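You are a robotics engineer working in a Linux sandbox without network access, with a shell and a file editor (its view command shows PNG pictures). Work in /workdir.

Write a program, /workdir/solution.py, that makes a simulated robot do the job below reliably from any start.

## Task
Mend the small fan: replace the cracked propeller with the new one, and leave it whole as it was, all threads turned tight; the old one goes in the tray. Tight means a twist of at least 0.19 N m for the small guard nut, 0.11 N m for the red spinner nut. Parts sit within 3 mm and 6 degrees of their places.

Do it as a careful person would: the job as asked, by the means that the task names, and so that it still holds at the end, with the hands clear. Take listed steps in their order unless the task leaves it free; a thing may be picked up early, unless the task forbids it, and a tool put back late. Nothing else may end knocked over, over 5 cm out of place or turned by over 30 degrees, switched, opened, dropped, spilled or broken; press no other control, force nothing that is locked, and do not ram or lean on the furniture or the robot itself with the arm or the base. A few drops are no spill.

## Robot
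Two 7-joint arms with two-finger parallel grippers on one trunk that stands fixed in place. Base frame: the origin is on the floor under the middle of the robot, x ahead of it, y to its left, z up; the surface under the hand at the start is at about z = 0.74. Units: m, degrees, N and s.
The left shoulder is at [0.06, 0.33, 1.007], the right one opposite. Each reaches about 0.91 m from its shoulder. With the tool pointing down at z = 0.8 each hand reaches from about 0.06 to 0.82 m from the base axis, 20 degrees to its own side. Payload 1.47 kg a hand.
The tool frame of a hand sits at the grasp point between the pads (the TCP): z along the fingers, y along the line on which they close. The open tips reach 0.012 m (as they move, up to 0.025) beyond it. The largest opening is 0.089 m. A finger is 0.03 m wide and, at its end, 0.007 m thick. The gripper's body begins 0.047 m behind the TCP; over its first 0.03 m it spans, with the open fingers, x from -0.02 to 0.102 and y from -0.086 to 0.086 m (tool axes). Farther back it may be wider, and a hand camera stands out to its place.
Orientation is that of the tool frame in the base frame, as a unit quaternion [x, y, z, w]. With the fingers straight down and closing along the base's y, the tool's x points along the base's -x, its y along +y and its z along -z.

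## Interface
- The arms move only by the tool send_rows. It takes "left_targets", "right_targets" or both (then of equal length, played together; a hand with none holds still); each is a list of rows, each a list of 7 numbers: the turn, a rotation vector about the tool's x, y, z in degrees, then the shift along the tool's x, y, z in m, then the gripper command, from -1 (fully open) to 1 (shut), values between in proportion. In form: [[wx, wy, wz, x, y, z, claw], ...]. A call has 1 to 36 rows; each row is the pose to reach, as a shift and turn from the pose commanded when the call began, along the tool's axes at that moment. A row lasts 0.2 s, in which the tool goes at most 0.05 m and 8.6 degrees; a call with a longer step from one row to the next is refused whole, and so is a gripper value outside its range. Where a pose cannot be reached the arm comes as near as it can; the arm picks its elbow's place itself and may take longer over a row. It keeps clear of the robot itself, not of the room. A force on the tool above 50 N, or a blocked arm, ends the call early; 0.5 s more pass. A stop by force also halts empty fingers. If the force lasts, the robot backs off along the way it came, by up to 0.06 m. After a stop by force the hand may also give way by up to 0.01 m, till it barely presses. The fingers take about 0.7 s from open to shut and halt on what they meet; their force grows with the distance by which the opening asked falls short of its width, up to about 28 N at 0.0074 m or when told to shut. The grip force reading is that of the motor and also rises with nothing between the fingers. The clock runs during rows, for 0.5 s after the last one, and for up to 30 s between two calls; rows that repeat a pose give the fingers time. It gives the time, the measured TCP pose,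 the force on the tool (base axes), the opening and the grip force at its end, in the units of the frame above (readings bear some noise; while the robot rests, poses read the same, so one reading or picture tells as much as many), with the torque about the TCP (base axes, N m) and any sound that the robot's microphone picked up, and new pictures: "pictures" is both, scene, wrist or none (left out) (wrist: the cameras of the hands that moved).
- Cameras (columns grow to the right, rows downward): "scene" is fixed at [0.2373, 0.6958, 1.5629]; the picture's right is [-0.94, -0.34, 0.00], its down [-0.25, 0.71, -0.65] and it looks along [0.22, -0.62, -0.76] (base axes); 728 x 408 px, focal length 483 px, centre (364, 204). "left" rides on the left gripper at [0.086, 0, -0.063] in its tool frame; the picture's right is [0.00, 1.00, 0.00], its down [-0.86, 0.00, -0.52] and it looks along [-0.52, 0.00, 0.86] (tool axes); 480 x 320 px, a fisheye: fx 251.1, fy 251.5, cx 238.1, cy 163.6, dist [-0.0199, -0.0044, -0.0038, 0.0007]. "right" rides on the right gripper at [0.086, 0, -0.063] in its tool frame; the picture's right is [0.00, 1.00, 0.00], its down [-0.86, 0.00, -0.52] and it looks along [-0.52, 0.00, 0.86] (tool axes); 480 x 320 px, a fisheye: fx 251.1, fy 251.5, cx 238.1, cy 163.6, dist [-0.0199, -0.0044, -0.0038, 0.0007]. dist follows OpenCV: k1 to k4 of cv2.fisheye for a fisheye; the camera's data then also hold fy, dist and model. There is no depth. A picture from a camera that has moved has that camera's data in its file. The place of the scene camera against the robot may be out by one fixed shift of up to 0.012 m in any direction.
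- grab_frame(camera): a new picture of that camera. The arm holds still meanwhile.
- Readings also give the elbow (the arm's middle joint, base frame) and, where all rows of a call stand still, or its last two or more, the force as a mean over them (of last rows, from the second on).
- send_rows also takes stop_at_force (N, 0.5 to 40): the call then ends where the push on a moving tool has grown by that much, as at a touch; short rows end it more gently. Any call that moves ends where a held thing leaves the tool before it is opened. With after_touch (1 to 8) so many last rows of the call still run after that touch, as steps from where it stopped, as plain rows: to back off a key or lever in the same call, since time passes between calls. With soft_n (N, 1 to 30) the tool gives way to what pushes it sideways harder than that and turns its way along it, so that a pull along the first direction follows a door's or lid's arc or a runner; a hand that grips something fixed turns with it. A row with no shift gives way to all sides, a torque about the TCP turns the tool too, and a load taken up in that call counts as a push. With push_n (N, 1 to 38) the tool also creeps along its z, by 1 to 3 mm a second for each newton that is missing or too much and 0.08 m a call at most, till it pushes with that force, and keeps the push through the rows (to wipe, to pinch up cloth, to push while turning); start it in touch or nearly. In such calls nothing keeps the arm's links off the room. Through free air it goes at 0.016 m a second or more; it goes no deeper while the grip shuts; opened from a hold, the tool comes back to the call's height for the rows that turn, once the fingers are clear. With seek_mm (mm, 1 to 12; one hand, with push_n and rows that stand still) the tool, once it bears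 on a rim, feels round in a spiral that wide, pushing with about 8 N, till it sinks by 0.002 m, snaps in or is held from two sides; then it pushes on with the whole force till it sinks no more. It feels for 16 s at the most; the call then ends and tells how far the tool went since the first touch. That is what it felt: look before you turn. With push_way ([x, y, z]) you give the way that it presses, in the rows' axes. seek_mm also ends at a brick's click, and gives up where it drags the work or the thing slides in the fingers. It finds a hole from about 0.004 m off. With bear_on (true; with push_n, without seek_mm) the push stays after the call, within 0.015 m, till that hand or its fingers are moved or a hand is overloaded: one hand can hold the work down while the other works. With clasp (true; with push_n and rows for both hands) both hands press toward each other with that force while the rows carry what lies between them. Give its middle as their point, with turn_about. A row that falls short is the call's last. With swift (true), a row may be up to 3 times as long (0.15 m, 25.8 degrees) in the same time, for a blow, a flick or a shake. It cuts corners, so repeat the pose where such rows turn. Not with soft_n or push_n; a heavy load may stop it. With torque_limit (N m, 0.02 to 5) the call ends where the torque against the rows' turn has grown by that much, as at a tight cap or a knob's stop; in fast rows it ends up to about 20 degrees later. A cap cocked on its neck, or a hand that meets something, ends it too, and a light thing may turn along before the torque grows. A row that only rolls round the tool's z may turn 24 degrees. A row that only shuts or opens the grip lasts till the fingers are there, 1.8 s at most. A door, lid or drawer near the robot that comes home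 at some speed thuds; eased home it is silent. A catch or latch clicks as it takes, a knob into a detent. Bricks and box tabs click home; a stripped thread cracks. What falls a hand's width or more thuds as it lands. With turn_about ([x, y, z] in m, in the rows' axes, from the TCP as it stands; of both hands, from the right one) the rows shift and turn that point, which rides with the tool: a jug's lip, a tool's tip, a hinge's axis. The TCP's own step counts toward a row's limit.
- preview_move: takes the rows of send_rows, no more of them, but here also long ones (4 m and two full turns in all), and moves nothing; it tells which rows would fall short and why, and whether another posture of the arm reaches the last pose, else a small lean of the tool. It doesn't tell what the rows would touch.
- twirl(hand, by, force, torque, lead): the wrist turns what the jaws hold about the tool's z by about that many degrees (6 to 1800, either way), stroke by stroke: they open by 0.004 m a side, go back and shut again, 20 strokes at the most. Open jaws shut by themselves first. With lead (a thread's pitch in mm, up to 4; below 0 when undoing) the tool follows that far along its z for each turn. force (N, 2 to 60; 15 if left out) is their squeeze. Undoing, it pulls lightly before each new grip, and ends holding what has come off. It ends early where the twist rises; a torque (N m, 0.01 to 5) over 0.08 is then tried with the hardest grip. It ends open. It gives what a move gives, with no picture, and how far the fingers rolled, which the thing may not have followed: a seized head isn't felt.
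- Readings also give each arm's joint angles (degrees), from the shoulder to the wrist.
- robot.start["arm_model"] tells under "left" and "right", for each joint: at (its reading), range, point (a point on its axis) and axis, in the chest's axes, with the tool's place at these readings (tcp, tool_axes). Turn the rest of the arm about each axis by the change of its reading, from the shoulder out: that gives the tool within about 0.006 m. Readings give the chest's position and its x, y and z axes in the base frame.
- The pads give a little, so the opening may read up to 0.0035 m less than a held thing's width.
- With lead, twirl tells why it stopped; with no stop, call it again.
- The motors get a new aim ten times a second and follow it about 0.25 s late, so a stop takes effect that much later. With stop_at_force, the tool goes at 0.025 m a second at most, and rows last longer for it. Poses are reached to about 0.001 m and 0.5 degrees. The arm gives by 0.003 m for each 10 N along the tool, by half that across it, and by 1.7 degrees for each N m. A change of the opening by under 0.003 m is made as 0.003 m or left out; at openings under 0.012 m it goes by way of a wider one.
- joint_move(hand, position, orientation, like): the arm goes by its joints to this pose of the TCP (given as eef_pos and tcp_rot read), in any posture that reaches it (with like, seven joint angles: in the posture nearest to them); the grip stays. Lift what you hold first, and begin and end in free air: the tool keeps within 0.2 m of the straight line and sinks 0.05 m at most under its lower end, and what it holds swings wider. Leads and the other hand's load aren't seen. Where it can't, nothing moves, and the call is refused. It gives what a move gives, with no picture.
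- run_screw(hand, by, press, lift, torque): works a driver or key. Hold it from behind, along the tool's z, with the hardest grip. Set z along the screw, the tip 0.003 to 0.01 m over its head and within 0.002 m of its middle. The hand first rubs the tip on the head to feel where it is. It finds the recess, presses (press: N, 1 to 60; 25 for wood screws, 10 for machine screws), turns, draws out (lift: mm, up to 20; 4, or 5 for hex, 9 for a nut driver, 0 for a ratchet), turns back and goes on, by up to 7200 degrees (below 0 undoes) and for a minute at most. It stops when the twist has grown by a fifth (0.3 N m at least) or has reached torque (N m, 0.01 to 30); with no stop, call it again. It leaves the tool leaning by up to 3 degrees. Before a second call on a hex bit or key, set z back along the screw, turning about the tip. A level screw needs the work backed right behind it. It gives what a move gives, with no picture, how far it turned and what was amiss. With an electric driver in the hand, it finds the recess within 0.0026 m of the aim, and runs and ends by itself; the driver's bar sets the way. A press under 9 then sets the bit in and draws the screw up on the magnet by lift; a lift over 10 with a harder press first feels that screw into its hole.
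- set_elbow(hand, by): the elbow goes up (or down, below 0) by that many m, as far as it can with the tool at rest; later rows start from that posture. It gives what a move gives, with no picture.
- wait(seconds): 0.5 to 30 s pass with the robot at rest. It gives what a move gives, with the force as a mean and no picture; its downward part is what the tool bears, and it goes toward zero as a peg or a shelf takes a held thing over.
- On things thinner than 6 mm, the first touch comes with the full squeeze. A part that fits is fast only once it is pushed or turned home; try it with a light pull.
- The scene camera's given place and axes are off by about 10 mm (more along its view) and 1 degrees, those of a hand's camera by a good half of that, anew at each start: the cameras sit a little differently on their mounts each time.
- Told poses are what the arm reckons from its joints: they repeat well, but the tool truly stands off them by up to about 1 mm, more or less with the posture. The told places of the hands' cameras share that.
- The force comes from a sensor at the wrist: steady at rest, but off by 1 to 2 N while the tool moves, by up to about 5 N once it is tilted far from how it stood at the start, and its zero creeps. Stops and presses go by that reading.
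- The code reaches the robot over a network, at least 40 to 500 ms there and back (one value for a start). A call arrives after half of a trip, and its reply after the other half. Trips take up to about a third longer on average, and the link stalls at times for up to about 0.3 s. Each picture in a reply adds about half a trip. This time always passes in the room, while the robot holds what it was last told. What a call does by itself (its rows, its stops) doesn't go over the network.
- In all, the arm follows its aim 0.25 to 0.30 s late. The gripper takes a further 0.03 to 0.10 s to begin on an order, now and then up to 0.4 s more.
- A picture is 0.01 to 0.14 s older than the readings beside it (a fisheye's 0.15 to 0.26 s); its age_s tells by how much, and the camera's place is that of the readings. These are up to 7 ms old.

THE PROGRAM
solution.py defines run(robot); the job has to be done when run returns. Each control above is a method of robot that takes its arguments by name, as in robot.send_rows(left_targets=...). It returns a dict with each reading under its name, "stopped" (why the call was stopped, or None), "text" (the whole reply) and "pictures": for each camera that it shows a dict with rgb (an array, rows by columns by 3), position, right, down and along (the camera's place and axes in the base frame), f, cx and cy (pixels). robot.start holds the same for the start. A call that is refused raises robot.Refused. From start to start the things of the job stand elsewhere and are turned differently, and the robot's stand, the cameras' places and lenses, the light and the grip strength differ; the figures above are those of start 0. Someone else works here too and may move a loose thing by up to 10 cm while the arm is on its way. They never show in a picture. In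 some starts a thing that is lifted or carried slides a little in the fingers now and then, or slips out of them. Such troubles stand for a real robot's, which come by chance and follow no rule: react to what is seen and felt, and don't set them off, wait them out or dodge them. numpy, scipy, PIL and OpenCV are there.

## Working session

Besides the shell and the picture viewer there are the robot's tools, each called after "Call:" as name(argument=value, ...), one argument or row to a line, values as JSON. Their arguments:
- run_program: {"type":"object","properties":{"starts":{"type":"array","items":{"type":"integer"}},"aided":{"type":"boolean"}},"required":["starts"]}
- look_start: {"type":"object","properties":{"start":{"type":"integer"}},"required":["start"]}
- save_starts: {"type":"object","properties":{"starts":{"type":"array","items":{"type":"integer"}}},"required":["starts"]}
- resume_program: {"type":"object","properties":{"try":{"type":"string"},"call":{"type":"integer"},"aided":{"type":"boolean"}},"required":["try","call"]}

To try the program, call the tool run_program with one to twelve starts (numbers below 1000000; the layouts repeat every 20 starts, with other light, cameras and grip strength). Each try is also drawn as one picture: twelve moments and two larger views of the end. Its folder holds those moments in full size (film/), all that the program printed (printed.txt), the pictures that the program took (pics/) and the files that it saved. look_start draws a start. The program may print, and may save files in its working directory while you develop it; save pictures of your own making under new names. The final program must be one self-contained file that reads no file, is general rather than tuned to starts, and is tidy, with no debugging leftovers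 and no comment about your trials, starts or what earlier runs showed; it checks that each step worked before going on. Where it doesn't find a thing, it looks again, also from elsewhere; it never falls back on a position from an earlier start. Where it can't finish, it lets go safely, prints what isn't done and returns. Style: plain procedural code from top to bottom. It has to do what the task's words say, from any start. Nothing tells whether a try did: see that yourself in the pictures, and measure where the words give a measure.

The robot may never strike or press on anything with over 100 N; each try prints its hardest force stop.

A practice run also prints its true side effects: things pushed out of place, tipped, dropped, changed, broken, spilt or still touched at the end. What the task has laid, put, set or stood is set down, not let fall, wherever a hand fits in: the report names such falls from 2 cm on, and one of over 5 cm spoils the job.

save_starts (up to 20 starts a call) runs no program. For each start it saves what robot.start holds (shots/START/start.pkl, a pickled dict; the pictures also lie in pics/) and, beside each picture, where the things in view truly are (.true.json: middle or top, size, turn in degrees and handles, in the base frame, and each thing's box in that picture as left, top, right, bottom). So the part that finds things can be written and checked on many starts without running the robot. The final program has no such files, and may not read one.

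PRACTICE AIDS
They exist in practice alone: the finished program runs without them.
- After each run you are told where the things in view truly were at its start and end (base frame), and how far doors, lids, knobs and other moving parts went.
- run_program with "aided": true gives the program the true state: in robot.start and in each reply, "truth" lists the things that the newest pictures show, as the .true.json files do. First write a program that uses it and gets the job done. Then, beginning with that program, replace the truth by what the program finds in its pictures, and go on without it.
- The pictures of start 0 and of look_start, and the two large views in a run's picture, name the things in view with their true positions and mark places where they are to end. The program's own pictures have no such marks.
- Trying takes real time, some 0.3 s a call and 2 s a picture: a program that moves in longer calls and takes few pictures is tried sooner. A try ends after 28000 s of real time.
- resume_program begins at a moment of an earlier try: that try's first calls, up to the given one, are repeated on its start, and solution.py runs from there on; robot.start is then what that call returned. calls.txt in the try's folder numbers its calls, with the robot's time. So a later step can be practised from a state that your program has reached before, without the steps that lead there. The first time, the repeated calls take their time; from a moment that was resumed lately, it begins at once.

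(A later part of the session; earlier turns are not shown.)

```bash
cd /workdir && cat src/10_base.py src/20_vision.py
```

```text
"""Mend the small fan: swap the cracked propeller for the new one and leave it whole and tight.

Everything is located with the two wrist cameras. Heights are found and checked by touch.
Lengths are in m, angles in degrees; the heights of parts are counted from the table top.
"""
from functools import partial
from itertools import product

import cv2
import numpy as np
from scipy.ndimage import map_coordinates
from scipy.optimize import least_squares
from scipy.spatial.transform import Rotation

LEFT, RIGHT = 'left', 'right'
SIDE = {LEFT: 1, RIGHT: -1}
SHOULDER = {LEFT: np.array([0.06, 0.33, 1.007]), RIGHT: np.array([0.06, -0.33, 1.007])}
FULL_OPENING = 0.089
TIP = 0.0256                # from the TCP to the tips of the nearly shut fingers
FINGER_HALF = 0.015         # half the width of a finger
MOST_SPAN = 0.636           # from the shoulder to the wrist, the arm nearly straight
NOMINAL_TABLE = 0.74
CLEAR = 0.25                # height at which the TCP passes over the fan
HIGH = 0.31                 # height at which the arm may change its posture

# The fan's parts.
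BADGE_RADIUS, BADGE_TOP = 0.014, 0.190      # green disc on the front guard's boss
GUARD_RADIUS = 0.120
PIN_CIRCLE, TAB_TOP, LUG_TOP = 0.127, 0.1345, 0.138
PIN_RADIUS, PIN_HEAD, PIN_SHANK = 0.0075, 0.014, 0.012
HOLE_RADIUS, HOLE_PITCH, BLOCK_TOP = 0.0033, 0.032, 0.016
SPINNER_HEIGHT, SPINNER_FOOT = 0.018, 0.151
HUB_HEIGHT, HUB_FOOT = 0.034, 0.117
BORE_RADIUS, SHAFT_TOP = 0.0036, 0.1635
GUARD_NUT_TOP = 0.109
TRAY_FLOOR, TRAY_RIM = 0.004, 0.030

# How round things look: the colour measure in which they stand out, and rings of depth and radius.
BADGE_MARK = 'green', [(0, BADGE_RADIUS)]
BORE_MARK = 'dark', [(0, BORE_RADIUS)]
HOLE_MARK = 'dark', [(0, HOLE_RADIUS)]
PIN_MARK = 'dark', [(0, PIN_RADIUS), (PIN_HEAD, PIN_RADIUS)]
SPINNER_MARK = 'red', [(0, 0.0108), (0.006, 0.0146), (SPINNER_HEIGHT, 0.0144)]

# How the fingers take them: the TCP's height above the top, the opening before and the width in the grip.
# `twist` is the least that counts as tight, in N m. A fallen thing is searched for as a `patch` (colour measure,
# least and most width in pixels), as far off as it may `roll` and at these `heights`.
GUARD = dict(name='front guard', mark=BADGE_MARK, height=0.060, radius=0.137, above=0.0115, opening=0.050, width=0.040,
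             patch=('green', 9, 45), roll=0.24, heights=(0.05, 0.23))
SPINNER = dict(name='spinner nut', mark=SPINNER_MARK, height=SPINNER_HEIGHT, radius=0.03, above=0.0085, opening=0.042,
               width=0.029, twist=0.11, patch=('red', 9, 41), roll=0.36, heights=(0.011, 0.18))
OLD_PROPELLER = dict(name='cracked propeller', mark=BORE_MARK, height=HUB_HEIGHT, radius=0.102, above=0.0135,
                     opening=0.056, width=0.0424, patch=('dark', 3, 13), roll=0.2, heights=(0.03, 0.2))
NEW_PROPELLER = dict(OLD_PROPELLER, name='new propeller')
GUARD_NUT = dict(name='guard nut', above=0.012, opening=0.062, width=0.049, twist=0.19)
PIN = dict(name='pin', mark=PIN_MARK, radius=0.03, opening=0.021, width=2 * PIN_RADIUS,
           patch=('dark', 5, 27), roll=0.36, heights=(0.008, 0.009))

state = {}


class Trouble(Exception):
    """A step did not work."""


class Missed(Trouble):
    """The fingers did not get the thing."""


class Slipped(Trouble):
    """The held thing is no longer between the fingers."""


# ---------------------------------------------------------------- geometry

def unit(angle):
    angle = np.radians(angle)
    return np.stack([np.cos(angle), np.sin(angle), np.zeros_like(angle)], -1)


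def up(height):
    return np.array([0.0, 0.0, height])


def level(point, z):
    return np.array([point[0], point[1], z])


def apart(a, b):
    return np.linalg.norm((np.asarray(a) - b)[..., :2], axis=-1)


def bearing(vector):
    return np.degrees(np.arctan2(vector[..., 1], vector[..., 0]))


def wrap(angle, period=360):
    return (angle + period / 2) % period - period / 2


def spin(angle):
    return Rotation.from_euler('z', angle, degrees=True)


def down(facing, lean=0):
    """Fingers down, the camera on the side `facing`; with lean the fingers point to that side."""
    return spin(facing + 180) * Rotation.from_quat([0, 1, 0, 0]) * Rotation.from_euler('y', lean, degrees=True)


def facing_of(rotation):
    return bearing(rotation.apply([0, 1, 0])) + 90


def outward(hand, point):
    return bearing(point - SHOULDER[hand])


def winding(hand, point, facing):
    """How far the wrist is wound from its stop, 0 to 360, with the camera on the side `facing`."""
    return (SIDE[hand] * (facing - outward(hand, point)) + 180) % 360


def facing_at(hand, point, wound):
    return outward(hand, point) + SIDE[hand] * (wound - 180)


def span(hand, point, rotation):
    along = rotation.apply([0, 0, 1])
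    reach = point - 0.247 * along - SHOULDER[hand]
    across = reach - along * (reach @ along)
    return np.linalg.norm(reach - 0.076 * across / np.linalg.norm(across))


def within_reach(hand, point, rotation):
    """The rotation, tipped away from the shoulder as far as the arm's length asks for."""
    axis = unit(outward(hand, point) - 90)
    for tip in range(45):
        tipped = Rotation.from_rotvec(axis * tip, degrees=True) * rotation
        if span(hand, point, tipped) <= MOST_SPAN:
            break
    return tipped


# ---------------------------------------------------------------- motion

def reading(hand, name):
    return np.array(state['now'][f'{hand}_{name}'], float)


def place(hand):
    return reading(hand, 'eef_pos')


def attitude(hand):
    return Rotation.from_quat(reading(hand, 'tcp_rot'))


def take_reply(reply):
    state['now'] = reply
    if 'left the tool' in reply['text']:
        raise Slipped('the held thing slipped out')
    return reply


def send(hand, rows, **options):
    """Play rows of turn and shift with the present gripper order; True if a guard ended them."""
    claw = 1 - 2 * state['opening'][hand] / FULL_OPENING
    rows = [[*map(float, row), claw] for row in rows]
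    stopped = take_reply(state['robot'].send_rows(**{f'{hand}_targets': rows}, **options))['stopped']
    guarded = 'stop_at_force' in options or 'torque_limit' in options
    if stopped and not (guarded and ('asked' in stopped or 'blocked' in stopped)):
        raise Trouble(stopped)
    return bool(stopped)


def follow(hand, poses):
    """Play poses given in the base frame, with further rows put in where the tool turns too fast."""
    steps = [(place(hand), attitude(hand))]
    for point, rotation in poses:
        start, first = steps[-1]
        turn = (first.inv() * rotation).as_rotvec()
        count = int(np.degrees(np.linalg.norm(turn)) / 7.9) + 1
        steps += [(start + (point - start) * part, first * Rotation.from_rotvec(turn * part))
                  for part in np.arange(1, count + 1) / count]
    for first in range(1, len(steps), 22):
        here, back = place(hand), attitude(hand).inv()
        send(hand, [[*(back * rotation).as_rotvec(degrees=True), *back.apply(point - here)]
                    for point, rotation in steps[first:first + 22]])


def wound_now(hand):
    wound = winding(hand, place(hand), facing_of(attitude(hand)))
    return wound + 360 * round((reading(hand, 'joint angles')[6] + 175 - wound) / 360)


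def move(hand, *points, rotation=None, step=0.04, hold=0):
    """Go through the points; the tool turns on the longest leg, the way round that the wrist allows."""
    start, first = place(hand), attitude(hand)
    last = first if rotation is None else rotation
    facing = facing_of(first)
    turn = wrap(facing_of(last) - facing)
    if rotation is not None:
        wound = winding(hand, points[-1], facing_of(last))
        turn += SIDE[hand] * 360 * round((wound - wound_now(hand) - SIDE[hand] * turn) / 360)
    tilt = (first.inv() * spin(-turn) * last).as_rotvec(degrees=True)
    legs = list(zip([start, *points], points))
    turning = int(np.argmax([apart(a, b) for a, b in legs]))
    poses = []
    for number, (a, b) in enumerate(legs):
        swing = np.hypot(turn, np.linalg.norm(tilt)) if number == turning else 0
        count = int(np.ceil(max(1, np.linalg.norm(b - a) / step, swing / 7.5)))
        for part in np.arange(1, count + 1) / count:
            done = np.clip(number - turning + part, 0, 1)
            point = a + (b - a) * part
            turned = spin(turn * done) * first * Rotation.from_rotvec(tilt * done, degrees=True)
            poses.append((point, within_reach(hand, point, turned)))
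    follow(hand, poses + poses[-1:] * hold)


def reach(hand, point, rotation):
    """Go high over the point by the joints, which also puts the elbow back in its best place."""
    z = state['table'] + HIGH
    if place(hand)[2] < z - 0.01:
        move(hand, level(place(hand), z), step=0.048)
    over = level(point, max(z, point[2]))
    posture = [-SIDE[hand] * outward(hand, over), 20, 0, 90, 0, 80, winding(hand, over, facing_of(rotation)) - 180]
    rotation = within_reach(hand, over, rotation)
    for _ in range(2):
        try:
            take_reply(state['robot'].joint_move(hand=hand, position=over.tolist(), like=np.array(posture).tolist(),
                                                 orientation=rotation.as_quat().tolist()))
            return
        except state['robot'].Refused:
            move(hand, over, rotation=rotation)


def travel(hand, point, rotation, height=CLEAR, step=0.04, hold=1):
    """Go to the point by way of the given height over the table."""
    here, z = place(hand), state['table'] + height
    over = level(point, max(z, point[2])) if apart(here, point) > 0.01 else point
    rise = [level(here, z)] if here[2] < z - 0.002 and apart(here, point) > 0.01 else []
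    arrives = over[2] < point[2] + 0.002
    move(hand, *rise, over, rotation=rotation, step=step, hold=hold * arrives)
    if np.linalg.norm(place(hand) - over) > 0.005:
        reach(hand, point, rotation)
        arrives = False
    if not arrives:
        move(hand, point, rotation=rotation, step=step, hold=hold)


def shift(hand, *legs, step=0.01, **options):
    """Move along straight legs without turning; True if a guard ended the move."""
    steps = []
    for leg in legs:
        count = int(np.ceil(np.linalg.norm(leg) / step)) or 1
        steps += [attitude(hand).inv().apply(leg) / count] * count
    return any(send(hand, [[0, 0, 0, *to] for to in np.cumsum(steps[first:first + 36], 0)], **options)
               for first in range(0, len(steps), 36))


def touch(hand, lowest, force=3.0, step=0.002):
    """Lower the TCP to `lowest` at most; True if it met something on the way."""
    return shift(hand, up(lowest - place(hand)[2]), step=step, stop_at_force=force)


def lower(hand, goal, beyond=0.0, force=3.0, step=0.002):
    """Feel down to the goal, and `beyond` it, correcting sideways on the way; True if it met something."""
    if place(hand)[2] > goal[2] + 0.008:
        way = goal + up(0.005) - place(hand)
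        if shift(hand, level(way, -0.002), up(way[2] + 0.002), step=0.003, stop_at_force=force):
            return True
    way = goal - place(hand)
    return shift(hand, level(way, way[2] / 2), up(way[2] / 2 - beyond), step=step, stop_at_force=force)


def press(hand, force, lowest, stride=0.003):
    """Push straight down, giving way sideways, until the force or the height is reached or something snaps in.

    The hand then eases off without lifting. Returns whether there was a snap.
    """
    zero, back, aim = reading(hand, 'wrist_force'), attitude(hand).inv(), place(hand)
    snapped = False
    for _ in range(18):
        push = reading(hand, 'wrist_force') - zero
        if snapped or place(hand)[2] < lowest or (push[2] > force and apart(push, 0) < 0.2 * force):
            break
        step = level(0.0003 * push, 0 if push[2] > force else -stride)
        aim += step
        blocked = send(hand, [[0, 0, 0, *back.apply(step)]] * 3, stop_at_force=30)
        snapped = 'snap' in state['now']['text']
        if blocked:
            break
    shift(hand, place(hand) - aim, step=0.004)
    return snapped


def set_fingers(hand, opening):
    state['opening'][hand] = opening
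    send(hand, [[0] * 6])
    return float(reading(hand, 'opening'))


def rest(hand):
    """Take the hand aside, out of the other one's way."""
    aside = np.array([0.30, SIDE[hand] * 0.53, state['table'] + 0.35])
    if apart(place(hand), aside) > 0.03:
        reach(hand, aside, down(facing_at(hand, aside, np.clip(wound_now(hand), 60, 300))))


def work_with(hand):
    rest(RIGHT if hand == LEFT else LEFT)
    state['hand'] = hand
    return hand


# ---------------------------------------------------------------- pictures

def look(hand):
    """A new picture from the hand's camera, with the colour measures that tell the parts apart."""
    return prepare(hand, state['robot'].grab_frame(camera=hand)['pictures'][hand])


def prepare(hand, picture):
    red, green, blue = cv2.GaussianBlur(picture['rgb'].astype(np.float32), (0, 0), 0.7).transpose(2, 0, 1)
    left, _, right = np.linalg.svd(np.array([picture['right'], picture['down'], picture['along']], float).T)
    total = red + green + blue + 20
    return dict(picture, hand=hand, axes=left @ right,
                green=3 * (green - red) / total, red=3 * (red - green) / total, warm=3 * (red - blue) / total,
                dark=-np.log(total))


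def camera(picture, mount=None):
    mount = state['mount'][picture['hand']] if mount is None else mount
    return (picture['position'] + picture['axes'] @ mount[:3],
            picture['axes'] @ Rotation.from_rotvec(mount[3:]).as_matrix())


def project(picture, points, mount=None):
    eye, axes = camera(picture, mount)
    seen = (points - eye) @ axes
    aside = np.hypot(seen[..., 0], seen[..., 1]) + 1e-12
    angle = np.arctan2(aside, seen[..., 2])
    bent = angle * np.polyval([*picture['dist'][::-1], 1], np.minimum(angle, 1.2) ** 2) / aside
    return np.stack([picture['cx'] + picture['f'] * seen[..., 0] * bent,
                     picture['cy'] + picture['fy'] * seen[..., 1] * bent], -1)


def sample(picture, measure, points, last_row=320):
    """The picture's measure where it shows these points; NaN outside the picture."""
    column, row = np.moveaxis(project(picture, points), -1, 0)
    values = map_coordinates(picture[measure], [row, column], order=1, cval=np.nan)
    inside = (np.hypot(column - picture['cx'], row - picture['cy']) < 250) & (row < last_row)
    return np.where(inside, values, np.nan)


def grid(middle, half, pitch):
    steps = np.arange(-half, half + pitch / 2, pitch)
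    x, y = np.meshgrid(steps, steps, indexing='ij')
    return middle + np.stack([x, y, np.zeros_like(x)], -1)


def outline(picture, top, rings, count):
    """Points on the silhouette of an upright round thing, relative to its top, and their outward directions."""
    normals = unit(np.arange(count) * 360 / count)
    depths, radii = np.transpose(rings)
    eye = camera(picture)[0] - top
    shrink = eye[2] / (eye[2] + depths)
    ring = (np.outer(normals @ eye, 1 - shrink) + radii * shrink).argmax(1)
    return radii[ring, None] * normals - np.outer(depths[ring], up(1)), normals


def contrast(picture, mark, tops, band):
    """For each possible top: by how much the mark's measure falls across nearly all of its silhouette."""
    measure, rings = mark
    rim, normals = outline(picture, tops.reshape(-1, 3).mean(0), rings, 16)
    points = tops[..., None, :] + rim
    fall = sample(picture, measure, points - band * normals) - sample(picture, measure, points + band * normals)
    return np.sort(np.nan_to_num(fall, nan=-1.0), -1)[..., 2:10].mean(-1)


def fit_round(picture, mark, top, band):
    """Fit the silhouette to the nearest edges: the top, the change of radius and the share of edges that agree."""
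    measure, rings = mark
    steps = np.linspace(-band, band, 33)
    grown = 0.0
    for _ in range(3):
        rim, normals = outline(picture, top, rings, 48)
        profiles = sample(picture, measure, top + rim[:, None] + normals[:, None] * (grown + steps[:, None]))
        falls = np.nan_to_num(-np.gradient(profiles, axis=1))
        strongest = falls.max(1, keepdims=True)
        weights = np.clip(falls - 0.6 * strongest, 0, None) + 1e-12
        weights *= np.abs(steps - steps[falls.argmax(1), None]) < 0.5 * band
        edges = weights @ steps / weights.sum(1)
        design = np.column_stack([normals[:, :2], np.ones(len(normals))])
        trust = np.clip(strongest[:, 0] / (np.median(strongest) + 1e-9), 0, 1)
        misses = np.zeros(len(normals))
        for _ in range(6):
            weight = trust / (1 + (misses / 0.0003) ** 2)
            change = np.linalg.lstsq(design * weight[:, None], edges * weight, rcond=None)[0]
            misses = design @ change - edges
        top = top + level(change, 0)
        grown += np.clip(change[2], -band / 2, band / 2)
    return top, grown, np.mean((np.abs(misses) < 0.0006) & (trust > 0.3))


def best_cell(cells, scores):
    return cells[np.unravel_index(scores.argmax(), scores.shape)]


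def find_round(picture, mark, guess, half):
    """The top of a round thing within `half` of the guess, or None."""
    radius = np.max(mark[1], 0)[1]
    band = min(0.0025, 0.6 * radius)
    tops = grid(guess, half, max(0.6 * band, half / 70))
    scores = contrast(picture, mark, tops, band)
    if scores.max() < 0.1:
        return None
    top, grown, agreeing = fit_round(picture, mark, best_cell(tops, scores), band)
    pixel = np.linalg.norm(camera(picture)[0] - top) / picture['f']
    if agreeing < 0.45 or abs(grown) > 0.0003 + 0.15 * radius + 1.2 * pixel:
        return None
    return top


def view_from(hand, point, rotation, offset, height=CLEAR):
    """Take a picture with the point at this offset in the tool's frame."""
    travel(hand, point - rotation.apply(offset), rotation, height, hold=2)
    return look(hand)


def views_round(hand, point):
    """Pictures of the table round a point, from high up and from one side after another."""
    set_fingers(hand, FULL_OPENING)
    for wound, aside in ((180, 0.05), (80, 0.05), (280, 0.05), (180, -0.08), (40, 0.12), (320, 0.12)):
        facing = facing_at(hand, point, wound)
        reach(hand, point + aside * unit(facing), down(facing))
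        yield look(hand)
```

```bash
cd /workdir && cat src/30_find.py src/35_find2.py src/50_locate.py
```

```text
# ---------------------------------------------------------------- finding things

def badge_scores(picture, tops):
    """How much each place looks like the badge: a pale green disc in a white ring."""
    ring = tops[..., None, :] + (BADGE_RADIUS + 0.004) * unit(np.arange(0, 360, 30))
    white = (np.abs(sample(picture, 'green', ring)) < 0.17) & (sample(picture, 'warm', ring) < 0.4)
    return contrast(picture, BADGE_MARK, tops, 0.004).clip(0) * white.mean(-1) ** 2


def find_fan(hand):
    """Roughly, the green badge on the front guard: the place on which two pictures agree."""
    z = state['table'] + BADGE_TOP
    tops = grid(np.array([0.52, -0.02, z]), 0.24, 0.003)
    pictures = [prepare(side, state['robot'].start['pictures'][side]) for side in (LEFT, RIGHT)]
    scores = [badge_scores(picture, tops) for picture in pictures]
    for x, y, wound in ((0.50, -0.12, 60), (0.48, 0.05, 45), (0.52, -0.10, 130), (0.40, -0.22, 40)):
        spot = np.array([x, y, z + 0.18])
        travel(hand, spot, down(facing_at(hand, spot, wound)), hold=2)
        scores.append(badge_scores(look(hand), tops))
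        agreed = np.sort([cv2.dilate(score, np.ones((7, 7))) for score in scores], 0)[-2]
        seen = np.where(agreed > 0.17, scores[-1], 0)
        if seen.max() > 0.17:
            return best_cell(tops, seen)
    raise Trouble('the fan was not found')


def calibrate(hand, badge):
    """Work out how the hand's camera really sits, from views of the badge and one touch on it."""
    views = []

    def adjust(height=None):
        def misses(x):
            errors = [project(picture, x[6:], x[:6]) - pixel for picture, pixel in views]
            felt = (x[8] - badge[2]) / 0.02 if height is None else (x[8] - height) / 0.0001
            return np.r_[np.ravel(errors) / 0.4, x[:3] / 0.005, x[3:6] / 0.01, felt]
        fit = least_squares(misses, np.r_[state['mount'][hand], badge], loss='soft_l1', f_scale=2, x_scale=0.001)
        state['mount'][hand] = fit.x[:6]
        return fit.x[6:], np.median(np.abs(fit.fun[:2 * len(views)])) * 0.4

    for wound, lean, offset in ((60, 0, [0, 0, 0.05]), (60, 0, [0.065, 0.06, 0.05]), (120, 0, [0.06, -0.06, 0.05]),
                                (180, 0, [0, 0, 0.05]), (180, 20, [0.06, 0, 0.12]), (240, 0, [0.06, 0.06, 0.05]),
                                (300, 0, [0.06, -0.06, 0.05]), (300, 0, [0, 0, 0.05])):
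        rotation = down(facing_at(hand, badge, wound), lean)
        picture = view_from(hand, badge, rotation, offset, height=0.23)
        top = find_round(picture, BADGE_MARK, badge, 0.025)
        if top is not None:
            views.append((picture, project(picture, top)))
    if len(views) < 5:
        raise Trouble(f'the {hand} camera does not see the fan well enough')
    badge, _ = adjust()
    set_fingers(hand, 0)
    move(hand, badge + up(TIP + 0.012))
    if not touch(hand, badge[2] + TIP - 0.018):
        raise Trouble('the front guard was not felt where it was seen')
    height = place(hand)[2] - TIP
    shift(hand, up(0.04), step=0.02)
    badge, _ = adjust(height)
    for number, (picture, pixel) in enumerate(views):
        top = find_round(picture, BADGE_MARK, badge, 0.004)
        if top is not None:
            views[number] = picture, project(picture, top)
    badge, error = adjust(height)
    if error > 1.5:
        raise Trouble(f'the views of the {hand} camera do not agree')
    state['fan'][hand] = badge - up(BADGE_TOP)
    state['table'] = badge[2] - BADGE_TOP
    return [picture for picture, _ in views]


def table_view(picture, measure, cells):
    """The measure at the cells, leaving out the rows in which the fingers stand."""
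    return sample(picture, measure, cells, last_row=205)


def largest_patch(mask):
    count, labels, stats, _ = cv2.connectedComponentsWithStats(mask.astype(np.uint8))
    return labels == 1 + stats[1:, cv2.CC_STAT_AREA].argmax() if count > 1 else mask


def room(pictures, cells):
    """For each cell, the distance to the nearest thing on the table, or to a little beyond its near edge."""
    seen = np.zeros(cells.shape[:2], bool)
    taken = np.zeros(cells.shape[:2], bool)
    for picture in pictures:
        green, warm, dark = (table_view(picture, measure, cells) for measure in ('green', 'warm', 'dark'))
        wood = (green < -0.1) & (green > -0.5) & (warm > 0.3)
        if wood.sum() > 100:
            shade = np.nan_to_num(dark - np.median(dark[wood])).astype(np.float32)
            sharp = shade - cv2.morphologyEx(shade, cv2.MORPH_OPEN, np.ones((17, 17), np.uint8)) > 0.3
            sharp &= cv2.morphologyEx(cv2.medianBlur(shade, 3), cv2.MORPH_GRADIENT, np.ones((3, 3), np.uint8)) > 0.25
            other = (warm < np.median(warm[wood]) - 0.22) | (green < np.median(green[wood]) - 0.22)
            seen |= ~np.isnan(green)
            taken |= ~np.isnan(green) & (sharp | other)
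    free = seen & (cv2.morphologyEx(taken.astype(np.uint8), cv2.MORPH_OPEN, np.ones((2, 2), np.uint8)) == 0)
    pitch = apart(cells[0, 0], cells[0, 1])
    edge = np.argmax(free.sum(1) > 0.7 * seen.sum(1) + 10)
    free[max(0, edge - round(0.016 / pitch)):edge + 2] = free[edge + 2]
    return cv2.distanceTransform(np.pad(free, 1).astype(np.uint8), cv2.DIST_L2, cv2.DIST_MASK_PRECISE)[1:-1, 1:-1] * pitch


def find_tray(picture, around):
    """The tray's middle, its turn and its half sides, or None."""
    cells = grid(level(around, state['table'] + TRAY_RIM), 0.36, 0.002)
    red = sample(picture, 'red', cells) > 0.5
    patch = largest_patch(cv2.morphologyEx(red.astype(np.uint8), cv2.MORPH_OPEN, np.ones((3, 3), np.uint8)) > 0)
    if patch.sum() * 0.002 ** 2 < 0.02:
        return None
    middle, sides, turn = cv2.minAreaRect((cells[patch][:, :2] * 1000).astype(np.float32))
    if min(sides) < 210 or max(sides) > 280:
        return None
    return level(np.array(middle) / 1000, state['table']), turn, np.array(sides) / 2000


def find_block(picture, around):
    """The three holes of the pin block, or None."""
    cells = grid(level(around, state['table'] + BLOCK_TOP), 0.2, 0.0015)
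    scores = contrast(picture, HOLE_MARK, cells, 0.003)
    peaks = (scores == cv2.dilate(scores, np.ones((7, 7)))) & (scores > 0.2)
    peaks &= sample(picture, 'warm', cells + [0.008, 0, 0]) > 0.3
    holes, scores = cells[peaks], scores[peaks]
    best, found = 0, None
    for middle, score in zip(holes, scores):
        ends = np.flatnonzero(np.abs(apart(holes, middle) - HOLE_PITCH) < 0.004)
        for a in ends:
            for b in ends:
                if apart((holes[a] + holes[b]) / 2, middle) < 0.002 and min(score, scores[a], scores[b]) > best:
                    best, found = min(score, scores[a], scores[b]), [holes[a], middle, holes[b]]
    return found


def pin_bearings(pictures, fan):
    """Where the three black pins stand round the fan."""
    angles = np.arange(0, 120, 0.5)[:, None] + [0, 120, 240]
    tops = fan + PIN_CIRCLE * unit(angles) + up(TAB_TOP + PIN_HEAD)
    scores = np.zeros(len(angles))
    for picture in pictures:
        for pin in range(3):
            scores += contrast(picture, ('dark', [(0, PIN_RADIUS)]), tops[:, pin], 0.004).clip(0)
    return wrap(angles[scores.argmax(), 0], 120) + np.array([0, 120, 240])


def blade_turn(picture, measure, hub):
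    """The direction of a propeller's blades, up to a third of a turn."""
    angles = np.arange(0, 360, 3.0)
    rings = hub + np.arange(0.045, 0.09, 0.005)[:, None, None] * unit(angles) - up(HUB_HEIGHT / 2)
    values = sample(picture, measure, rings)
    values = np.nan_to_num(values - np.nanmean(values))
    return np.degrees(np.angle((values * np.exp(3j * np.radians(angles))).sum())) / 3


def find_propeller(picture, around, half):
    """Roughly, the top of the new propeller's hub, or None."""
    cells = grid(level(around, state['table'] + HUB_HEIGHT / 2), half, 0.003)
    green = sample(picture, 'green', cells)
    patches = cv2.morphologyEx((green > 0.1).astype(np.uint8), cv2.MORPH_CLOSE, np.ones((3, 3), np.uint8))
    count, labels = cv2.connectedComponents(patches)
    vivid = np.bincount(labels[green > 0.55], minlength=count + 1)[1:]
    if vivid.max() * 0.003 ** 2 < 0.002:
        return None
    middle = cells[labels == 1 + vivid.argmax()].mean(0)
    return level(middle, state['table'] + HUB_HEIGHT)


def tab_turn(picture, badge):
    """The direction of the front guard's tabs, up to a third of a turn, when it lies on the table."""
    angles = np.arange(0, 360, 0.25)
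    rings = badge + np.array([0.1315, 0.133, 0.1345])[:, None, None] * unit(angles) - up(BADGE_TOP - TAB_TOP)
    white = -sample(picture, 'warm', rings).mean(0)
    white = np.nan_to_num(white - np.nanmedian(white)).reshape(3, -1).sum(0)
    wide = sum(np.roll(white, by) for by in range(-18, 19))
    near = wide.argmax() + np.arange(-32, 33)
    weights = np.clip(white.take(near, mode='wrap') / (wide.max() / 37) - 0.3, 0, 0.4)
    return weights @ near / weights.sum() * 0.25


# ---------------------------------------------------------------- looking for things

RIGHT_STATIONS = (([0.05, -0.30, 0.36], 0), ([-0.10, -0.30, 0.34], 170), ([0.0, -0.15, 0.36], 90),
                  ([0.0, -0.38, 0.38], -90))
LEFT_STATIONS = (([0.03, 0.38, 0.40], 0), ([-0.03, 0.38, 0.38], -90), ([-0.03, 0.42, 0.38], 90))


def survey(hand, stations):
    """Pictures of the table from high up; a station is an offset from the fan and a facing."""
    if state['opening'][hand] or reading(hand, 'opening') < 0.003:
        set_fingers(hand, FULL_OPENING)
    for offset, facing in stations:
        reach(hand, state['fan'][hand] + offset, down(facing))
        yield look(hand)


def locate_block(hand):
    """The holes of the pin block, from left to right."""
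    fan = state['fan'][hand]
    for picture in survey(hand, RIGHT_STATIONS[1:] + RIGHT_STATIONS[:1]):
        holes = find_block(picture, fan + [-0.12, -0.2, 0])
        if holes is not None:
            facing = best_facing(hand, holes[1], bearing(holes[2] - holes[0]) + np.array([0, 180]))
            picture = view_from(hand, holes[1], down(facing), [0.02, 0, 0.09])
            holes = [find_round(picture, HOLE_MARK, hole, 0.008) for hole in holes]
            if all(hole is not None for hole in holes):
                return sorted(holes, key=lambda hole: -hole[1])
    raise Trouble('the pin block was not found')


def locate_tray(hand):
    for picture in survey(hand, RIGHT_STATIONS):
        tray = find_tray(picture, state['fan'][hand] + [0, -0.28, 0])
        if tray is not None:
            return tray
    raise Trouble('the tray was not found')


def locate_new_propeller(hand):
    """The top of the new propeller's hub and the direction of its blades."""
    fan = state['fan'][hand]
    for picture in survey(hand, LEFT_STATIONS):
        hub = find_propeller(picture, fan + [0, 0.3, 0], 0.36)
        if hub is not None:
            facing = best_facing(hand, hub + up(0.2), bearing(hub - fan) + np.array([-40, 0, 40]))
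            picture = view_from(hand, hub, down(facing), [-0.02, 0, 0.21])
            hub = find_propeller(picture, hub, 0.16)
            hub = None if hub is None else find_round(picture, BORE_MARK, hub, 0.03)
            if hub is not None:
                return hub, blade_turn(picture, 'green', hub)
    raise Trouble('the new propeller was not found')


def locate_guard(hand):
    """The badge of the front guard on the table and the direction of its tabs."""
    around = state['at'][GUARD['name']]
    tops = grid(around, 0.2, 0.003)
    for picture in views_round(hand, around):
        scores = badge_scores(picture, tops)
        if scores.max() > 0.15:
            top = best_cell(tops, scores)
            picture = view_from(hand, top, down(state['lugs'][0] + 300), [-0.01, 0, 0.14])
            top = find_round(picture, BADGE_MARK, top, 0.02)
            if top is not None:
                return top, tab_turn(picture, top)
    raise Trouble('the front guard was not found')


def locate_spinner(hand):
    around = state['at'][SPINNER['name']]
    for picture in views_round(hand, around):
        top = find_round(picture, SPINNER_MARK, around, 0.14)
        if top is not None:
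            return top
    raise Trouble('the spinner nut was not found')


def spot_for_guard(hand):
    """The free place on the table with most room for the guard's rim and tabs."""
    fan = state['fan'][hand]
    cells = grid(fan + [0, 0.38, 0.008], 0.39, 0.004)
    space = np.minimum(room(list(survey(hand, LEFT_STATIONS)), cells), gap_to_fan(cells))
    gaps = [space - GUARD_RADIUS]
    for angle in state['lugs']:
        tab = np.round(-0.131 * unit(angle)[:2] / 0.004).astype(int)
        gaps.append(np.roll(space, tab, (0, 1)) - 0.009)
    gap = np.where(apart(cells, SHOULDER[hand]) < 0.64, np.min(gaps, 0), -1)
    return level(best_cell(cells, np.minimum(gap, 0.04) - 0.03 * apart(cells, fan)), fan[2])


def spot_for_spinner(hand):
    fan = state['fan'][hand]
    cells = grid(fan + [0, -0.25, 0.008], 0.3, 0.004)
    space = np.minimum(room(list(survey(hand, RIGHT_STATIONS[:2])), cells), apart(cells, state['holes'][1]) - 0.05)
    score = np.minimum(space, 0.06) + np.minimum(gap_to_fan(cells), 0.1) - 0.1 * apart(cells, fan + [-0.15, 0, 0])
    return level(best_cell(cells, score), fan[2])


def within_tray(points):
    """How far points lie inside the tray's wall; outside it is below zero."""
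    middle, turn, half = state['tray']
    return np.minimum(half[0] - np.abs((points - middle) @ unit(turn)),
                      half[1] - np.abs((points - middle) @ unit(turn + 90))) - 0.002


def spot_in_tray(hand):
    """Where the hub goes and which way the camera and a blade face, with most room for blades and hand."""
    middle = state['tray'][0] + up(TRAY_FLOOR)
    hubs = grid(middle, 0.024, 0.004).reshape(-1, 1, 3)
    best = -1, None, None
    for facing in np.arange(0, 360, 5.0):
        if abs(winding(hand, middle, facing) - 180) > 155:
            continue
        lobes = hubs + 0.043 * unit(facing + np.array([0, 120, 240]))
        gaps = np.minimum(np.minimum(within_tray(lobes) - 0.002, gap_to_fan(lobes)).min(1) - 0.055,
                          gap_to_fan(hubs + hand_outline(np.zeros(3), facing)).min(1))
        if gaps.max() > best[0]:
            best = gaps.max(), hubs[gaps.argmax(), 0], facing
    return best[1:]
```

```bash
cd /workdir && cat src/40_handle.py src/80_run.py
```

```text
# ---------------------------------------------------------------- handling

def hand_outline(point, facing):
    """Points round the gripper and its camera, seen from above."""
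    corners = np.array([[0.12, 0.025], [0.12, -0.025], [0.03, 0.08], [0.03, -0.08], [-0.03, 0.08], [-0.03, -0.08],
                        [-0.045, 0]])
    return point + corners[:, :1] * unit(facing) + corners[:, 1:] * unit(facing + 90)


def gap_to_fan(points):
    """How far the points stay from the fan's rim and lugs, seen from above."""
    fan = state['fan'][RIGHT]
    lugs = [apart(points, fan + PIN_CIRCLE * unit(angle)) - 0.017 for angle in state['lugs']]
    return np.min([apart(points, fan) - GUARD_RADIUS, *lugs], 0)


def best_facing(hand, point, choices):
    """Of these facings the one that keeps the wrist off its stops and the hand off the fan, with least turning."""
    def cost(facing):
        wound = winding(hand, point, facing)
        beside = point[2] < state['table'] + LUG_TOP - 0.02 and apart(point, state['fan'][hand]) > 0.1
        crowding = max(0, 0.03 - gap_to_fan(hand_outline(point, facing)).min()) if beside else 0
        return 100 * max(0, abs(wound - 180) - 155) + 20000 * crowding + abs(wound - wound_now(hand))
    return min(choices, key=cost)


def grip(hand, thing, top):
    """From just above, take a round thing by its upper end and note where that sits in the tool's frame."""
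    if lower(hand, top + up(thing['above']), step=0.003) and place(hand)[2] > top[2] + thing['above'] + 0.004:
        shift(hand, up(0.02))
        raise Missed(f"the fingers came down on the {thing['name']}")
    if abs(set_fingers(hand, 0) - thing['width']) > 0.003:
        let_go(hand, thing)
        raise Missed(f"the fingers did not close on the {thing['name']}")
    note_held(hand, top)


def note_held(hand, top):
    """The shut fingers centre a thing between them; along them it stays where it was seen."""
    state['held'] = attitude(hand).inv().apply(top - place(hand)) * [1, 0, 1]


def let_go(hand, thing, rise=0.035):
    set_fingers(hand, thing['opening'])
    shift(hand, up(0.012), up(rise - 0.012), step=0.012)


def held_top(hand):
    return place(hand) + attitude(hand).apply(state['held'])


def take(hand, thing, top, facing):
    """Grip a thing whose place is well known."""
    set_fingers(hand, thing['opening'])
    reach(hand, top, down(facing))
    move(hand, top + up(0.04), rotation=down(facing))
    grip(hand, thing, top)


def pick(hand, thing, top, facing):
    """Look closely at a thing that should be at `top` and grip it."""
    rotation = down(facing)
    set_fingers(hand, thing['opening'])
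    reach(hand, top, rotation)
    top = find_round(view_from(hand, top, rotation, [0.02, 0, 0.06]), thing['mark'], top, 0.012)
    if top is None:
        raise Missed(f"the {thing['name']} is not where it was seen")
    move(hand, top + up(0.04), rotation=rotation)
    grip(hand, thing, top)


def check_held(hand, thing):
    if reading(hand, 'opening') < thing['width'] - 0.006:
        raise Slipped(f"the {thing['name']} slipped out")


def lift(hand, thing, way=up(0.04)):
    """Lift the held thing and, if it lay low beside the fan, draw it out from under the rim."""
    off = place(hand) - state['fan'][hand]
    out = max(0, 0.15 + thing['radius'] - apart(off + way, 0)) if off[2] < 0.11 else 0
    shift(hand, way, out * unit(bearing(off)), step=0.008)


def carry(hand, thing, top, rotation, height):
    """Take the held thing, by way of the TCP height given, to where its top is at `top`."""
    travel(hand, top - rotation.apply(state['held']), rotation, height, step=0.03, hold=2)
    check_held(hand, thing)


def set_down(hand, thing, foot, rotation, height):
    """Stand the held thing on the spot and note where its top is; False, still holding it, if it stays too high."""
    top = foot + up(thing['height'])
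    carry(hand, thing, top + up(0.05), rotation, height)
    if not touch(hand, place(hand)[2] - 0.06, step=0.003):
        raise Trouble(f"nothing was felt under the {thing['name']}")
    if held_top(hand)[2] > top[2] + 0.013:
        return False
    state['at'][thing['name']] = level(held_top(hand), top[2])
    let_go(hand, thing)
    return True


def feel_into(hand, aim, depth):
    """Find a hole by touch and enter it `depth` deep. With the TCP at `aim` the held thing should just meet its mouth.

    The highest touch marks the rim, so a thing that has slid down in the fingers is allowed for.
    """
    facing = facing_of(attitude(hand))
    rim = aim[2]
    for number, (x, y) in enumerate(((0, 0), (2.5, 0), (-2.5, 0), (0, 0), (0, 2), (0, -2), (5, 0), (-5, 0),
                                     (2.5, 2), (2.5, -2), (-2.5, 2), (-2.5, -2), (7.5, 0), (-7.5, 0), (0, 0))):
        spot = level(aim + (x * unit(facing) + y * unit(facing + 90)) / 1000, rim)
        if number:
            shift(hand, up(rim + 0.009 - place(hand)[2]), step=0.004)
        lower(hand, spot, depth + 0.002, step=0.001)
        rim = max(rim, place(hand)[2])
        if place(hand)[2] > rim - depth:
            press(hand, 8, rim - depth - 0.0005, stride=0.002)
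        if place(hand)[2] < rim - depth:
            return
    shift(hand, up(0.02))
    raise Trouble('the hole was not felt')


def feel_height(hand, top):
    """The height of a flat top, by a light touch with the shut fingers."""
    set_fingers(hand, 0)
    move(hand, top + up(TIP + 0.014))
    lower(hand, top + up(TIP), 0.006)
    height = place(hand)[2] - TIP
    shift(hand, up(0.03), step=0.015)
    return height


# ---------------------------------------------------------------- pins

PIN_INSET = 0.004           # a pin is held this far off the pads' middle, to keep them clear of the guard's wires


def plan_pin(angle, hole):
    """Which hand takes the pin at this lug, how it leans to reach it and which way it goes to the block."""
    for lean in range(0, 32, 2):
        for hand in (RIGHT, LEFT):
            over = state['fan'][hand] + (PIN_CIRCLE + PIN_INSET) * unit(angle) + up(0.195)
            if (span(hand, over, down(angle, lean)) <= MOST_SPAN and abs(winding(hand, over, angle) - 180) < 166
                    and span(hand, hole + up(0.06), down(0)) <= MOST_SPAN):
                return dict(hand=hand, angle=angle, lean=lean, hole=hole, way=way_round(hand, angle, lean, hole))
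    raise Trouble('a pin is out of reach')


def way_round(hand, angle, lean, hole):
    """Poses from over a lug to over a hole of the block: round the fan, low, and with the camera turned outward."""
    fan = state['fan'][hand]
    turn = wrap(bearing(hole - fan) - angle)
    poses = []
    wound = winding(hand, fan + PIN_CIRCLE * unit(angle), angle)
    for part in np.linspace(0, 1, 21):
        radius = np.interp(part, [0, 0.15, 0.8, 1], [PIN_CIRCLE, 0.18, 0.18, apart(hole, fan)])
        point = fan + radius * unit(angle + turn * part) + up(np.interp(part, [0.15, 0.4], [0.2, 0.09]))
        wound = np.clip(wound + wrap(winding(hand, point, angle + turn * part) - wound), 14, 346)
        poses.append((point, within_reach(hand, point, down(facing_at(hand, point, wound), lean))))
    row = bearing(state['holes'][2] - state['holes'][0])
    facing = min(row, row + 180, key=lambda facing: abs(winding(hand, hole, facing) - wound))
    return poses + [(point, down(facing, lean))]


def grip_pin(hand, top, rotation, depth, beyond):
    """Look closely at a pin that should stand at `top` and grip its head, `depth` deep or as deep as it goes."""
    set_fingers(hand, PIN['opening'])
    reach(hand, top - rotation.apply([0.035, 0, 0.08]), rotation)
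    top = find_round(view_from(hand, top, rotation, [0.035, 0, 0.08]), PIN_MARK, top, 0.008)
    if top is None:
        raise Missed('a pin is not where it should be')
    goal = top - up(depth) + PIN_INSET * unit(facing_of(rotation)) - rotation.apply([0, 0, TIP])
    move(hand, level(goal, place(hand)[2] - 0.02), goal + up(0.02), rotation=rotation, step=0.03)
    lower(hand, goal, beyond)
    if place(hand)[2] > goal[2] + depth - 0.005 or abs(set_fingers(hand, 0) - PIN['width']) > 0.002:
        let_go(hand, PIN)
        raise Missed('the fingers did not get a pin')
    note_held(hand, top)
    return top


def insert_pin(hand, mouth, rotation, depth, trust):
    """From above a hole, feel the held pin's shank into it; `trust` is the weight of the hole as now seen."""
    move(hand, mouth + up(0.054) - rotation.apply(state['held']), rotation=rotation, step=0.02, hold=2)
    seen = find_round(look(hand), HOLE_MARK, mouth, 0.006)
    check_held(hand, PIN)
    if seen is not None:
        mouth = mouth + trust * (seen - mouth)
    aim = mouth + up(PIN_HEAD + PIN_SHANK) - rotation.apply(state['held'])
    move(hand, aim + up(0.014), rotation=rotation, step=0.01)
    check_held(hand, PIN)
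    feel_into(hand, aim, depth)


def stand_pin(hand, pin, rotation, trust):
    """Leave the held pin standing in its hole of the block."""
    insert_pin(hand, pin['hole'], rotation, 0.004, trust)
    touch(hand, place(hand)[2] - 0.012, force=5)
    let_go(hand, dict(PIN, opening=0.03), 0.05)
    if find_round(look(hand), PIN_MARK, pin['hole'] + up(PIN_HEAD), 0.005) is None:
        raise Slipped('a pin does not stand in the block')


def park_pin(pin):
    hand = work_with(pin['hand'])
    top = state['fan'][hand] + PIN_CIRCLE * unit(pin['angle']) + up(TAB_TOP + PIN_HEAD)
    top = grip_pin(hand, top, down(pin['angle'], pin['lean']), TAB_TOP + PIN_HEAD - LUG_TOP, 0.003)
    pin.setdefault('home', top)
    shift(hand, up(0.036), step=0.003)
    check_held(hand, PIN)
    follow(hand, pin['way'][1:])
    stand_pin(hand, pin, pin['way'][-1][1], 1.0)


def fit_pin(pin):
    hand = work_with(pin['hand'])
    depth = PIN_HEAD - 0.0012 - (FINGER_HALF + PIN_INSET) * np.sin(np.radians(pin['lean']))
    grip_pin(hand, pin['hole'] + up(PIN_HEAD), pin['way'][-1][1], depth, 0)
    shift(hand, up(0.02), step=0.005)
    follow(hand, pin['way'][:0:-1])
    rotation = down(pin['angle'], pin['lean'])
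    insert_pin(hand, pin['home'] - up(PIN_HEAD), rotation, 0.0022, 0.6)
    snapped = press(hand, 30, pin['home'][2] - rotation.apply(state['held'])[2] + 0.0015)
    let_go(hand, PIN, 0.026)
    for _ in range(3):
        if press_pin(pin, snapped):
            return
        grip_pin(hand, pin['home'] + up(0.005), rotation, 0.011, 0)
        let_go(hand, PIN, 0.026)
    raise Trouble('a pin did not go home')


def press_pin(pin, snapped):
    """Press the pin's head with the shut fingers unless it is home; True if it is then as low as it was at first."""
    hand, rotation = pin['hand'], down(pin['angle'], pin['lean'])
    set_fingers(hand, 0)
    inset = min(PIN_INSET + 0.002 * pin['lean'], FINGER_HALF - 0.002)
    goal = pin['home'] + inset * unit(pin['angle']) - rotation.apply([0, 0, TIP])
    goal += up(min(FINGER_HALF, inset + PIN_RADIUS) * np.sin(np.radians(pin['lean'])))
    move(hand, goal + up(0.013), rotation=rotation, hold=1)
    lower(hand, goal, 0.004)
    print('done: pin stands', snapped, place(hand)[2] - goal[2])
    if not snapped or place(hand)[2] > goal[2] + 0.001:
        snapped = press(hand, 38, goal[2] - 0.003)
        move(hand, goal + up(0.008), rotation=rotation, hold=1)
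        lower(hand, goal, 0.004)
    proud = place(hand)[2] - goal[2]
    print('done: pin pressed', snapped, proud)
    shift(hand, up(0.03), step=0.01)
    return -0.003 < proud < (0.002 if snapped else 0.001)


# ---------------------------------------------------------------- threads

def twirl(hand, thing, **options):
    text = take_reply(state['robot'].twirl(hand=hand, **options))['text']
    state['opening'][hand] = 0 if 'still held' in text else thing['opening']
    return text


def unscrew(hand):
    for _ in range(6):
        if 'still held' in twirl(hand, SPINNER, by=-1500, force=28, lead=-1):
            return
    raise Trouble('the spinner nut did not come off')


def withstands(hand, twist):
    """Whether the nut between the fingers stands up to this twist within a few degrees."""
    set_fingers(hand, 0)
    zero = reading(hand, 'torque')[2]
    for _ in range(6):
        send(hand, [[0, 0, 0.5, 0, 0, 0]] * 3)
        if reading(hand, 'torque')[2] - zero > twist:
            return True
    return False


def tighten(hand, nut):
    for _ in range(7):
        text = twirl(hand, nut, by=1500, force=20, lead=1, torque=1.4 * nut['twist'])
        if 'rose to the torque' in text and withstands(hand, 1.3 * nut['twist']):
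            return
    raise Trouble(f"the {nut['name']} did not get tight")


# ---------------------------------------------------------------- the job

def get_bearings():
    hand = work_with(RIGHT)
    views = calibrate(hand, find_fan(hand))
    state['lugs'] = pin_bearings(views, state['fan'][hand])
    state['holes'] = locate_block(hand)
    calibrate(work_with(LEFT), state['fan'][RIGHT] + up(BADGE_TOP))
    state['pins'] = [plan_pin(angle, hole) for angle, hole in zip(state['lugs'], state['holes'])]


def seat_guard(hand, rotation):
    """Lower the held guard onto the fan and let go."""
    seat = state['fan'][hand] + up(BADGE_TOP)
    carry(hand, GUARD, seat + up(0.025), rotation, 0.268)
    aim = seat - rotation.apply(state['held'])
    move(hand, aim + up(0.018), rotation=rotation, hold=1)
    lower(hand, aim, 0.005, force=4)
    let_go(hand, GUARD)


def take_guard_off():
    hand = work_with(LEFT)
    state['spot'] = spot_for_guard(hand)
    facing = state['lugs'][0] + 300
    take(hand, GUARD, state['fan'][hand] + up(BADGE_TOP), facing)
    shift(hand, up(0.015), step=0.004)
    if not set_down(hand, GUARD, state['spot'], down(facing), 0.268):
        seat_guard(hand, down(facing))
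        raise Missed('something was in the way of the front guard')


def take_spinner_off():
    hand = work_with(RIGHT)
    fan = state['fan'][hand]
    spot = spot_for_spinner(hand)
    take(hand, SPINNER, fan + up(SPINNER_FOOT + SPINNER_HEIGHT), facing_at(hand, fan, 180))
    unscrew(hand)
    shift(hand, up(0.015), step=0.005)
    for _ in range(3):
        if set_down(hand, SPINNER, spot, down(best_facing(hand, spot, np.arange(0, 360, 15))), 0.215):
            return
        spot = spot_for_spinner(hand)
    raise Trouble('there is no room for the spinner nut')


def check_tray(hand, foot):
    """Make sure that the old propeller lies flat on the tray's floor."""
    hub = foot + up(HUB_HEIGHT)
    state['tray'] = locate_tray(hand)
    rotation = down(bearing(hub - state['fan'][hand]))
    reach(hand, hub, rotation)
    top = find_round(view_from(hand, hub, rotation, [0.02, 0, 0.1]), BORE_MARK, hub, 0.015)
    if top is None or within_tray(top) < 0.075 or abs(feel_height(hand, top) - hub[2]) > 0.003:
        raise Slipped('the cracked propeller does not lie flat in the tray')


def discard_old_propeller():
    hand = work_with(RIGHT)
    fan = state['fan'][hand]
    state['tray'] = locate_tray(hand)
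    foot, facing = spot_in_tray(hand)
    hub = fan + up(HUB_FOOT + HUB_HEIGHT)
    state['blades'] = blade_turn(view_from(hand, hub, down(facing_at(hand, fan, 100)), [0, 0, 0.14]), 'red', hub)
    take(hand, OLD_PROPELLER, hub, best_facing(hand, hub, state['blades'] + np.array([0, 120, 240])))
    shift(hand, up(0.05), step=0.006)
    if not set_down(hand, OLD_PROPELLER, foot, down(facing), 0.235):
        let_go(hand, OLD_PROPELLER)
    check_tray(hand, foot)


def tighten_guard_nut():
    hand = work_with(RIGHT)
    fan = state['fan'][hand]
    take(hand, GUARD_NUT, fan + up(GUARD_NUT_TOP), facing_at(hand, fan, 150))
    tighten(hand, GUARD_NUT)
    let_go(hand, GUARD_NUT, 0.09)


def fit_new_propeller():
    hand = work_with(LEFT)
    fan = state['fan'][hand]
    hub, turn = locate_new_propeller(hand)
    state['at'][NEW_PROPELLER['name']] = hub
    facing = best_facing(hand, hub, turn + np.arange(0, 360, 60))
    pick(hand, NEW_PROPELLER, hub, facing)
    lift(hand, NEW_PROPELLER)
    seat = fan + up(HUB_FOOT + HUB_HEIGHT)
    rotation = down(best_facing(hand, seat, facing + state['blades'] - turn + np.array([0, 120, 240])))
    mouth = fan + up(SHAFT_TOP + HUB_HEIGHT)
    carry(hand, NEW_PROPELLER, mouth + up(0.02), rotation, 0.235)
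    feel_into(hand, mouth - rotation.apply(state['held']), 0.006)
    touch(hand, place(hand)[2] - 0.048, force=6, step=0.0025)
    let_go(hand, NEW_PROPELLER, 0.05)
    proud = feel_height(hand, seat + rotation.apply([0, 0.015, 0])) - seat[2]
    print('done: hub proud by', proud)
    if abs(proud) > 0.002:
        raise Slipped('the new propeller is not down on its seat')


def fit_spinner():
    hand = work_with(RIGHT)
    fan = state['fan'][hand]
    top = locate_spinner(hand)
    pick(hand, SPINNER, top, best_facing(hand, top, np.arange(0, 360, 15)))
    lift(hand, SPINNER)
    rotation = down(facing_at(hand, fan, 150))
    mouth = fan + up(SHAFT_TOP + SPINNER_HEIGHT)
    carry(hand, SPINNER, mouth + up(0.018), rotation, 0.215)
    feel_into(hand, mouth - rotation.apply(state['held']), 0.0035)
    tighten(hand, SPINNER)
    let_go(hand, SPINNER)
    top = fan + up(SPINNER_FOOT + SPINNER_HEIGHT)
    proud = feel_height(hand, top) - top[2]
    print('done: spinner proud by', proud)
    if abs(proud) > 0.0015:
        raise Trouble('the spinner nut is not down on the hub')


def fit_guard():
    hand = work_with(LEFT)
    seat = state['fan'][hand] + up(BADGE_TOP)
    top, turn = locate_guard(hand)
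    lug = np.mean([wrap(bearing(pin['home'] - state['fan'][pin['hand']]) - pin['angle']) for pin in state['pins']])
    lug += state['lugs'][0]
    turn = wrap(turn - lug, 120)
    pick(hand, GUARD, top, lug + turn + 300)
    rotation = down(facing_of(attitude(hand)) - turn)
    lift(hand, GUARD)
    seat_guard(hand, rotation)
    proud = feel_height(hand, seat) - seat[2]
    print('done: guard proud by', proud)
    if proud > 0.0008:
        raise Slipped('the front guard is not down in its seat')


def attempt(step, recover=None, again=False):
    """Do a step, more than once if the fingers miss. What slips out is recovered; with `again` the step is then redone."""
    action = step
    for _ in range(10):
        try:
            action()
            if action is step or not again:
                return
            action = step
        except Missed as trouble:
            print(f'{trouble}; trying again')
        except Slipped as trouble:
            if recover is None:
                raise
            print(f'{trouble}; recovering it')
            state['lost'] = place(state['hand'])
            action = recover
    raise Trouble('it failed too often')


def run(robot):
    state.clear()
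    state.update(robot=robot, now=robot.start, table=NOMINAL_TABLE, fan={}, at={}, failed=[],
                 opening={LEFT: FULL_OPENING, RIGHT: FULL_OPENING}, mount={LEFT: np.zeros(6), RIGHT: np.zeros(6)})
    get_bearings()
    for pin in state['pins']:
        attempt(partial(park_pin, pin), partial(recover_pin, pin))
    attempt(take_guard_off, recover_guard)
    attempt(take_spinner_off, recover_spinner)
    attempt(discard_old_propeller, recover_old_propeller)
    attempt(tighten_guard_nut)
    attempt(fit_new_propeller, recover_new_propeller, again=True)
    attempt(fit_spinner, recover_spinner, again=True)
    attempt(fit_guard, recover_guard, again=True)
    for pin in state['pins'][::-1]:
        attempt(partial(fit_pin, pin), partial(recover_pin, pin), again=True)
    rest(RIGHT)
    rest(LEFT)
    print('done: all')
```

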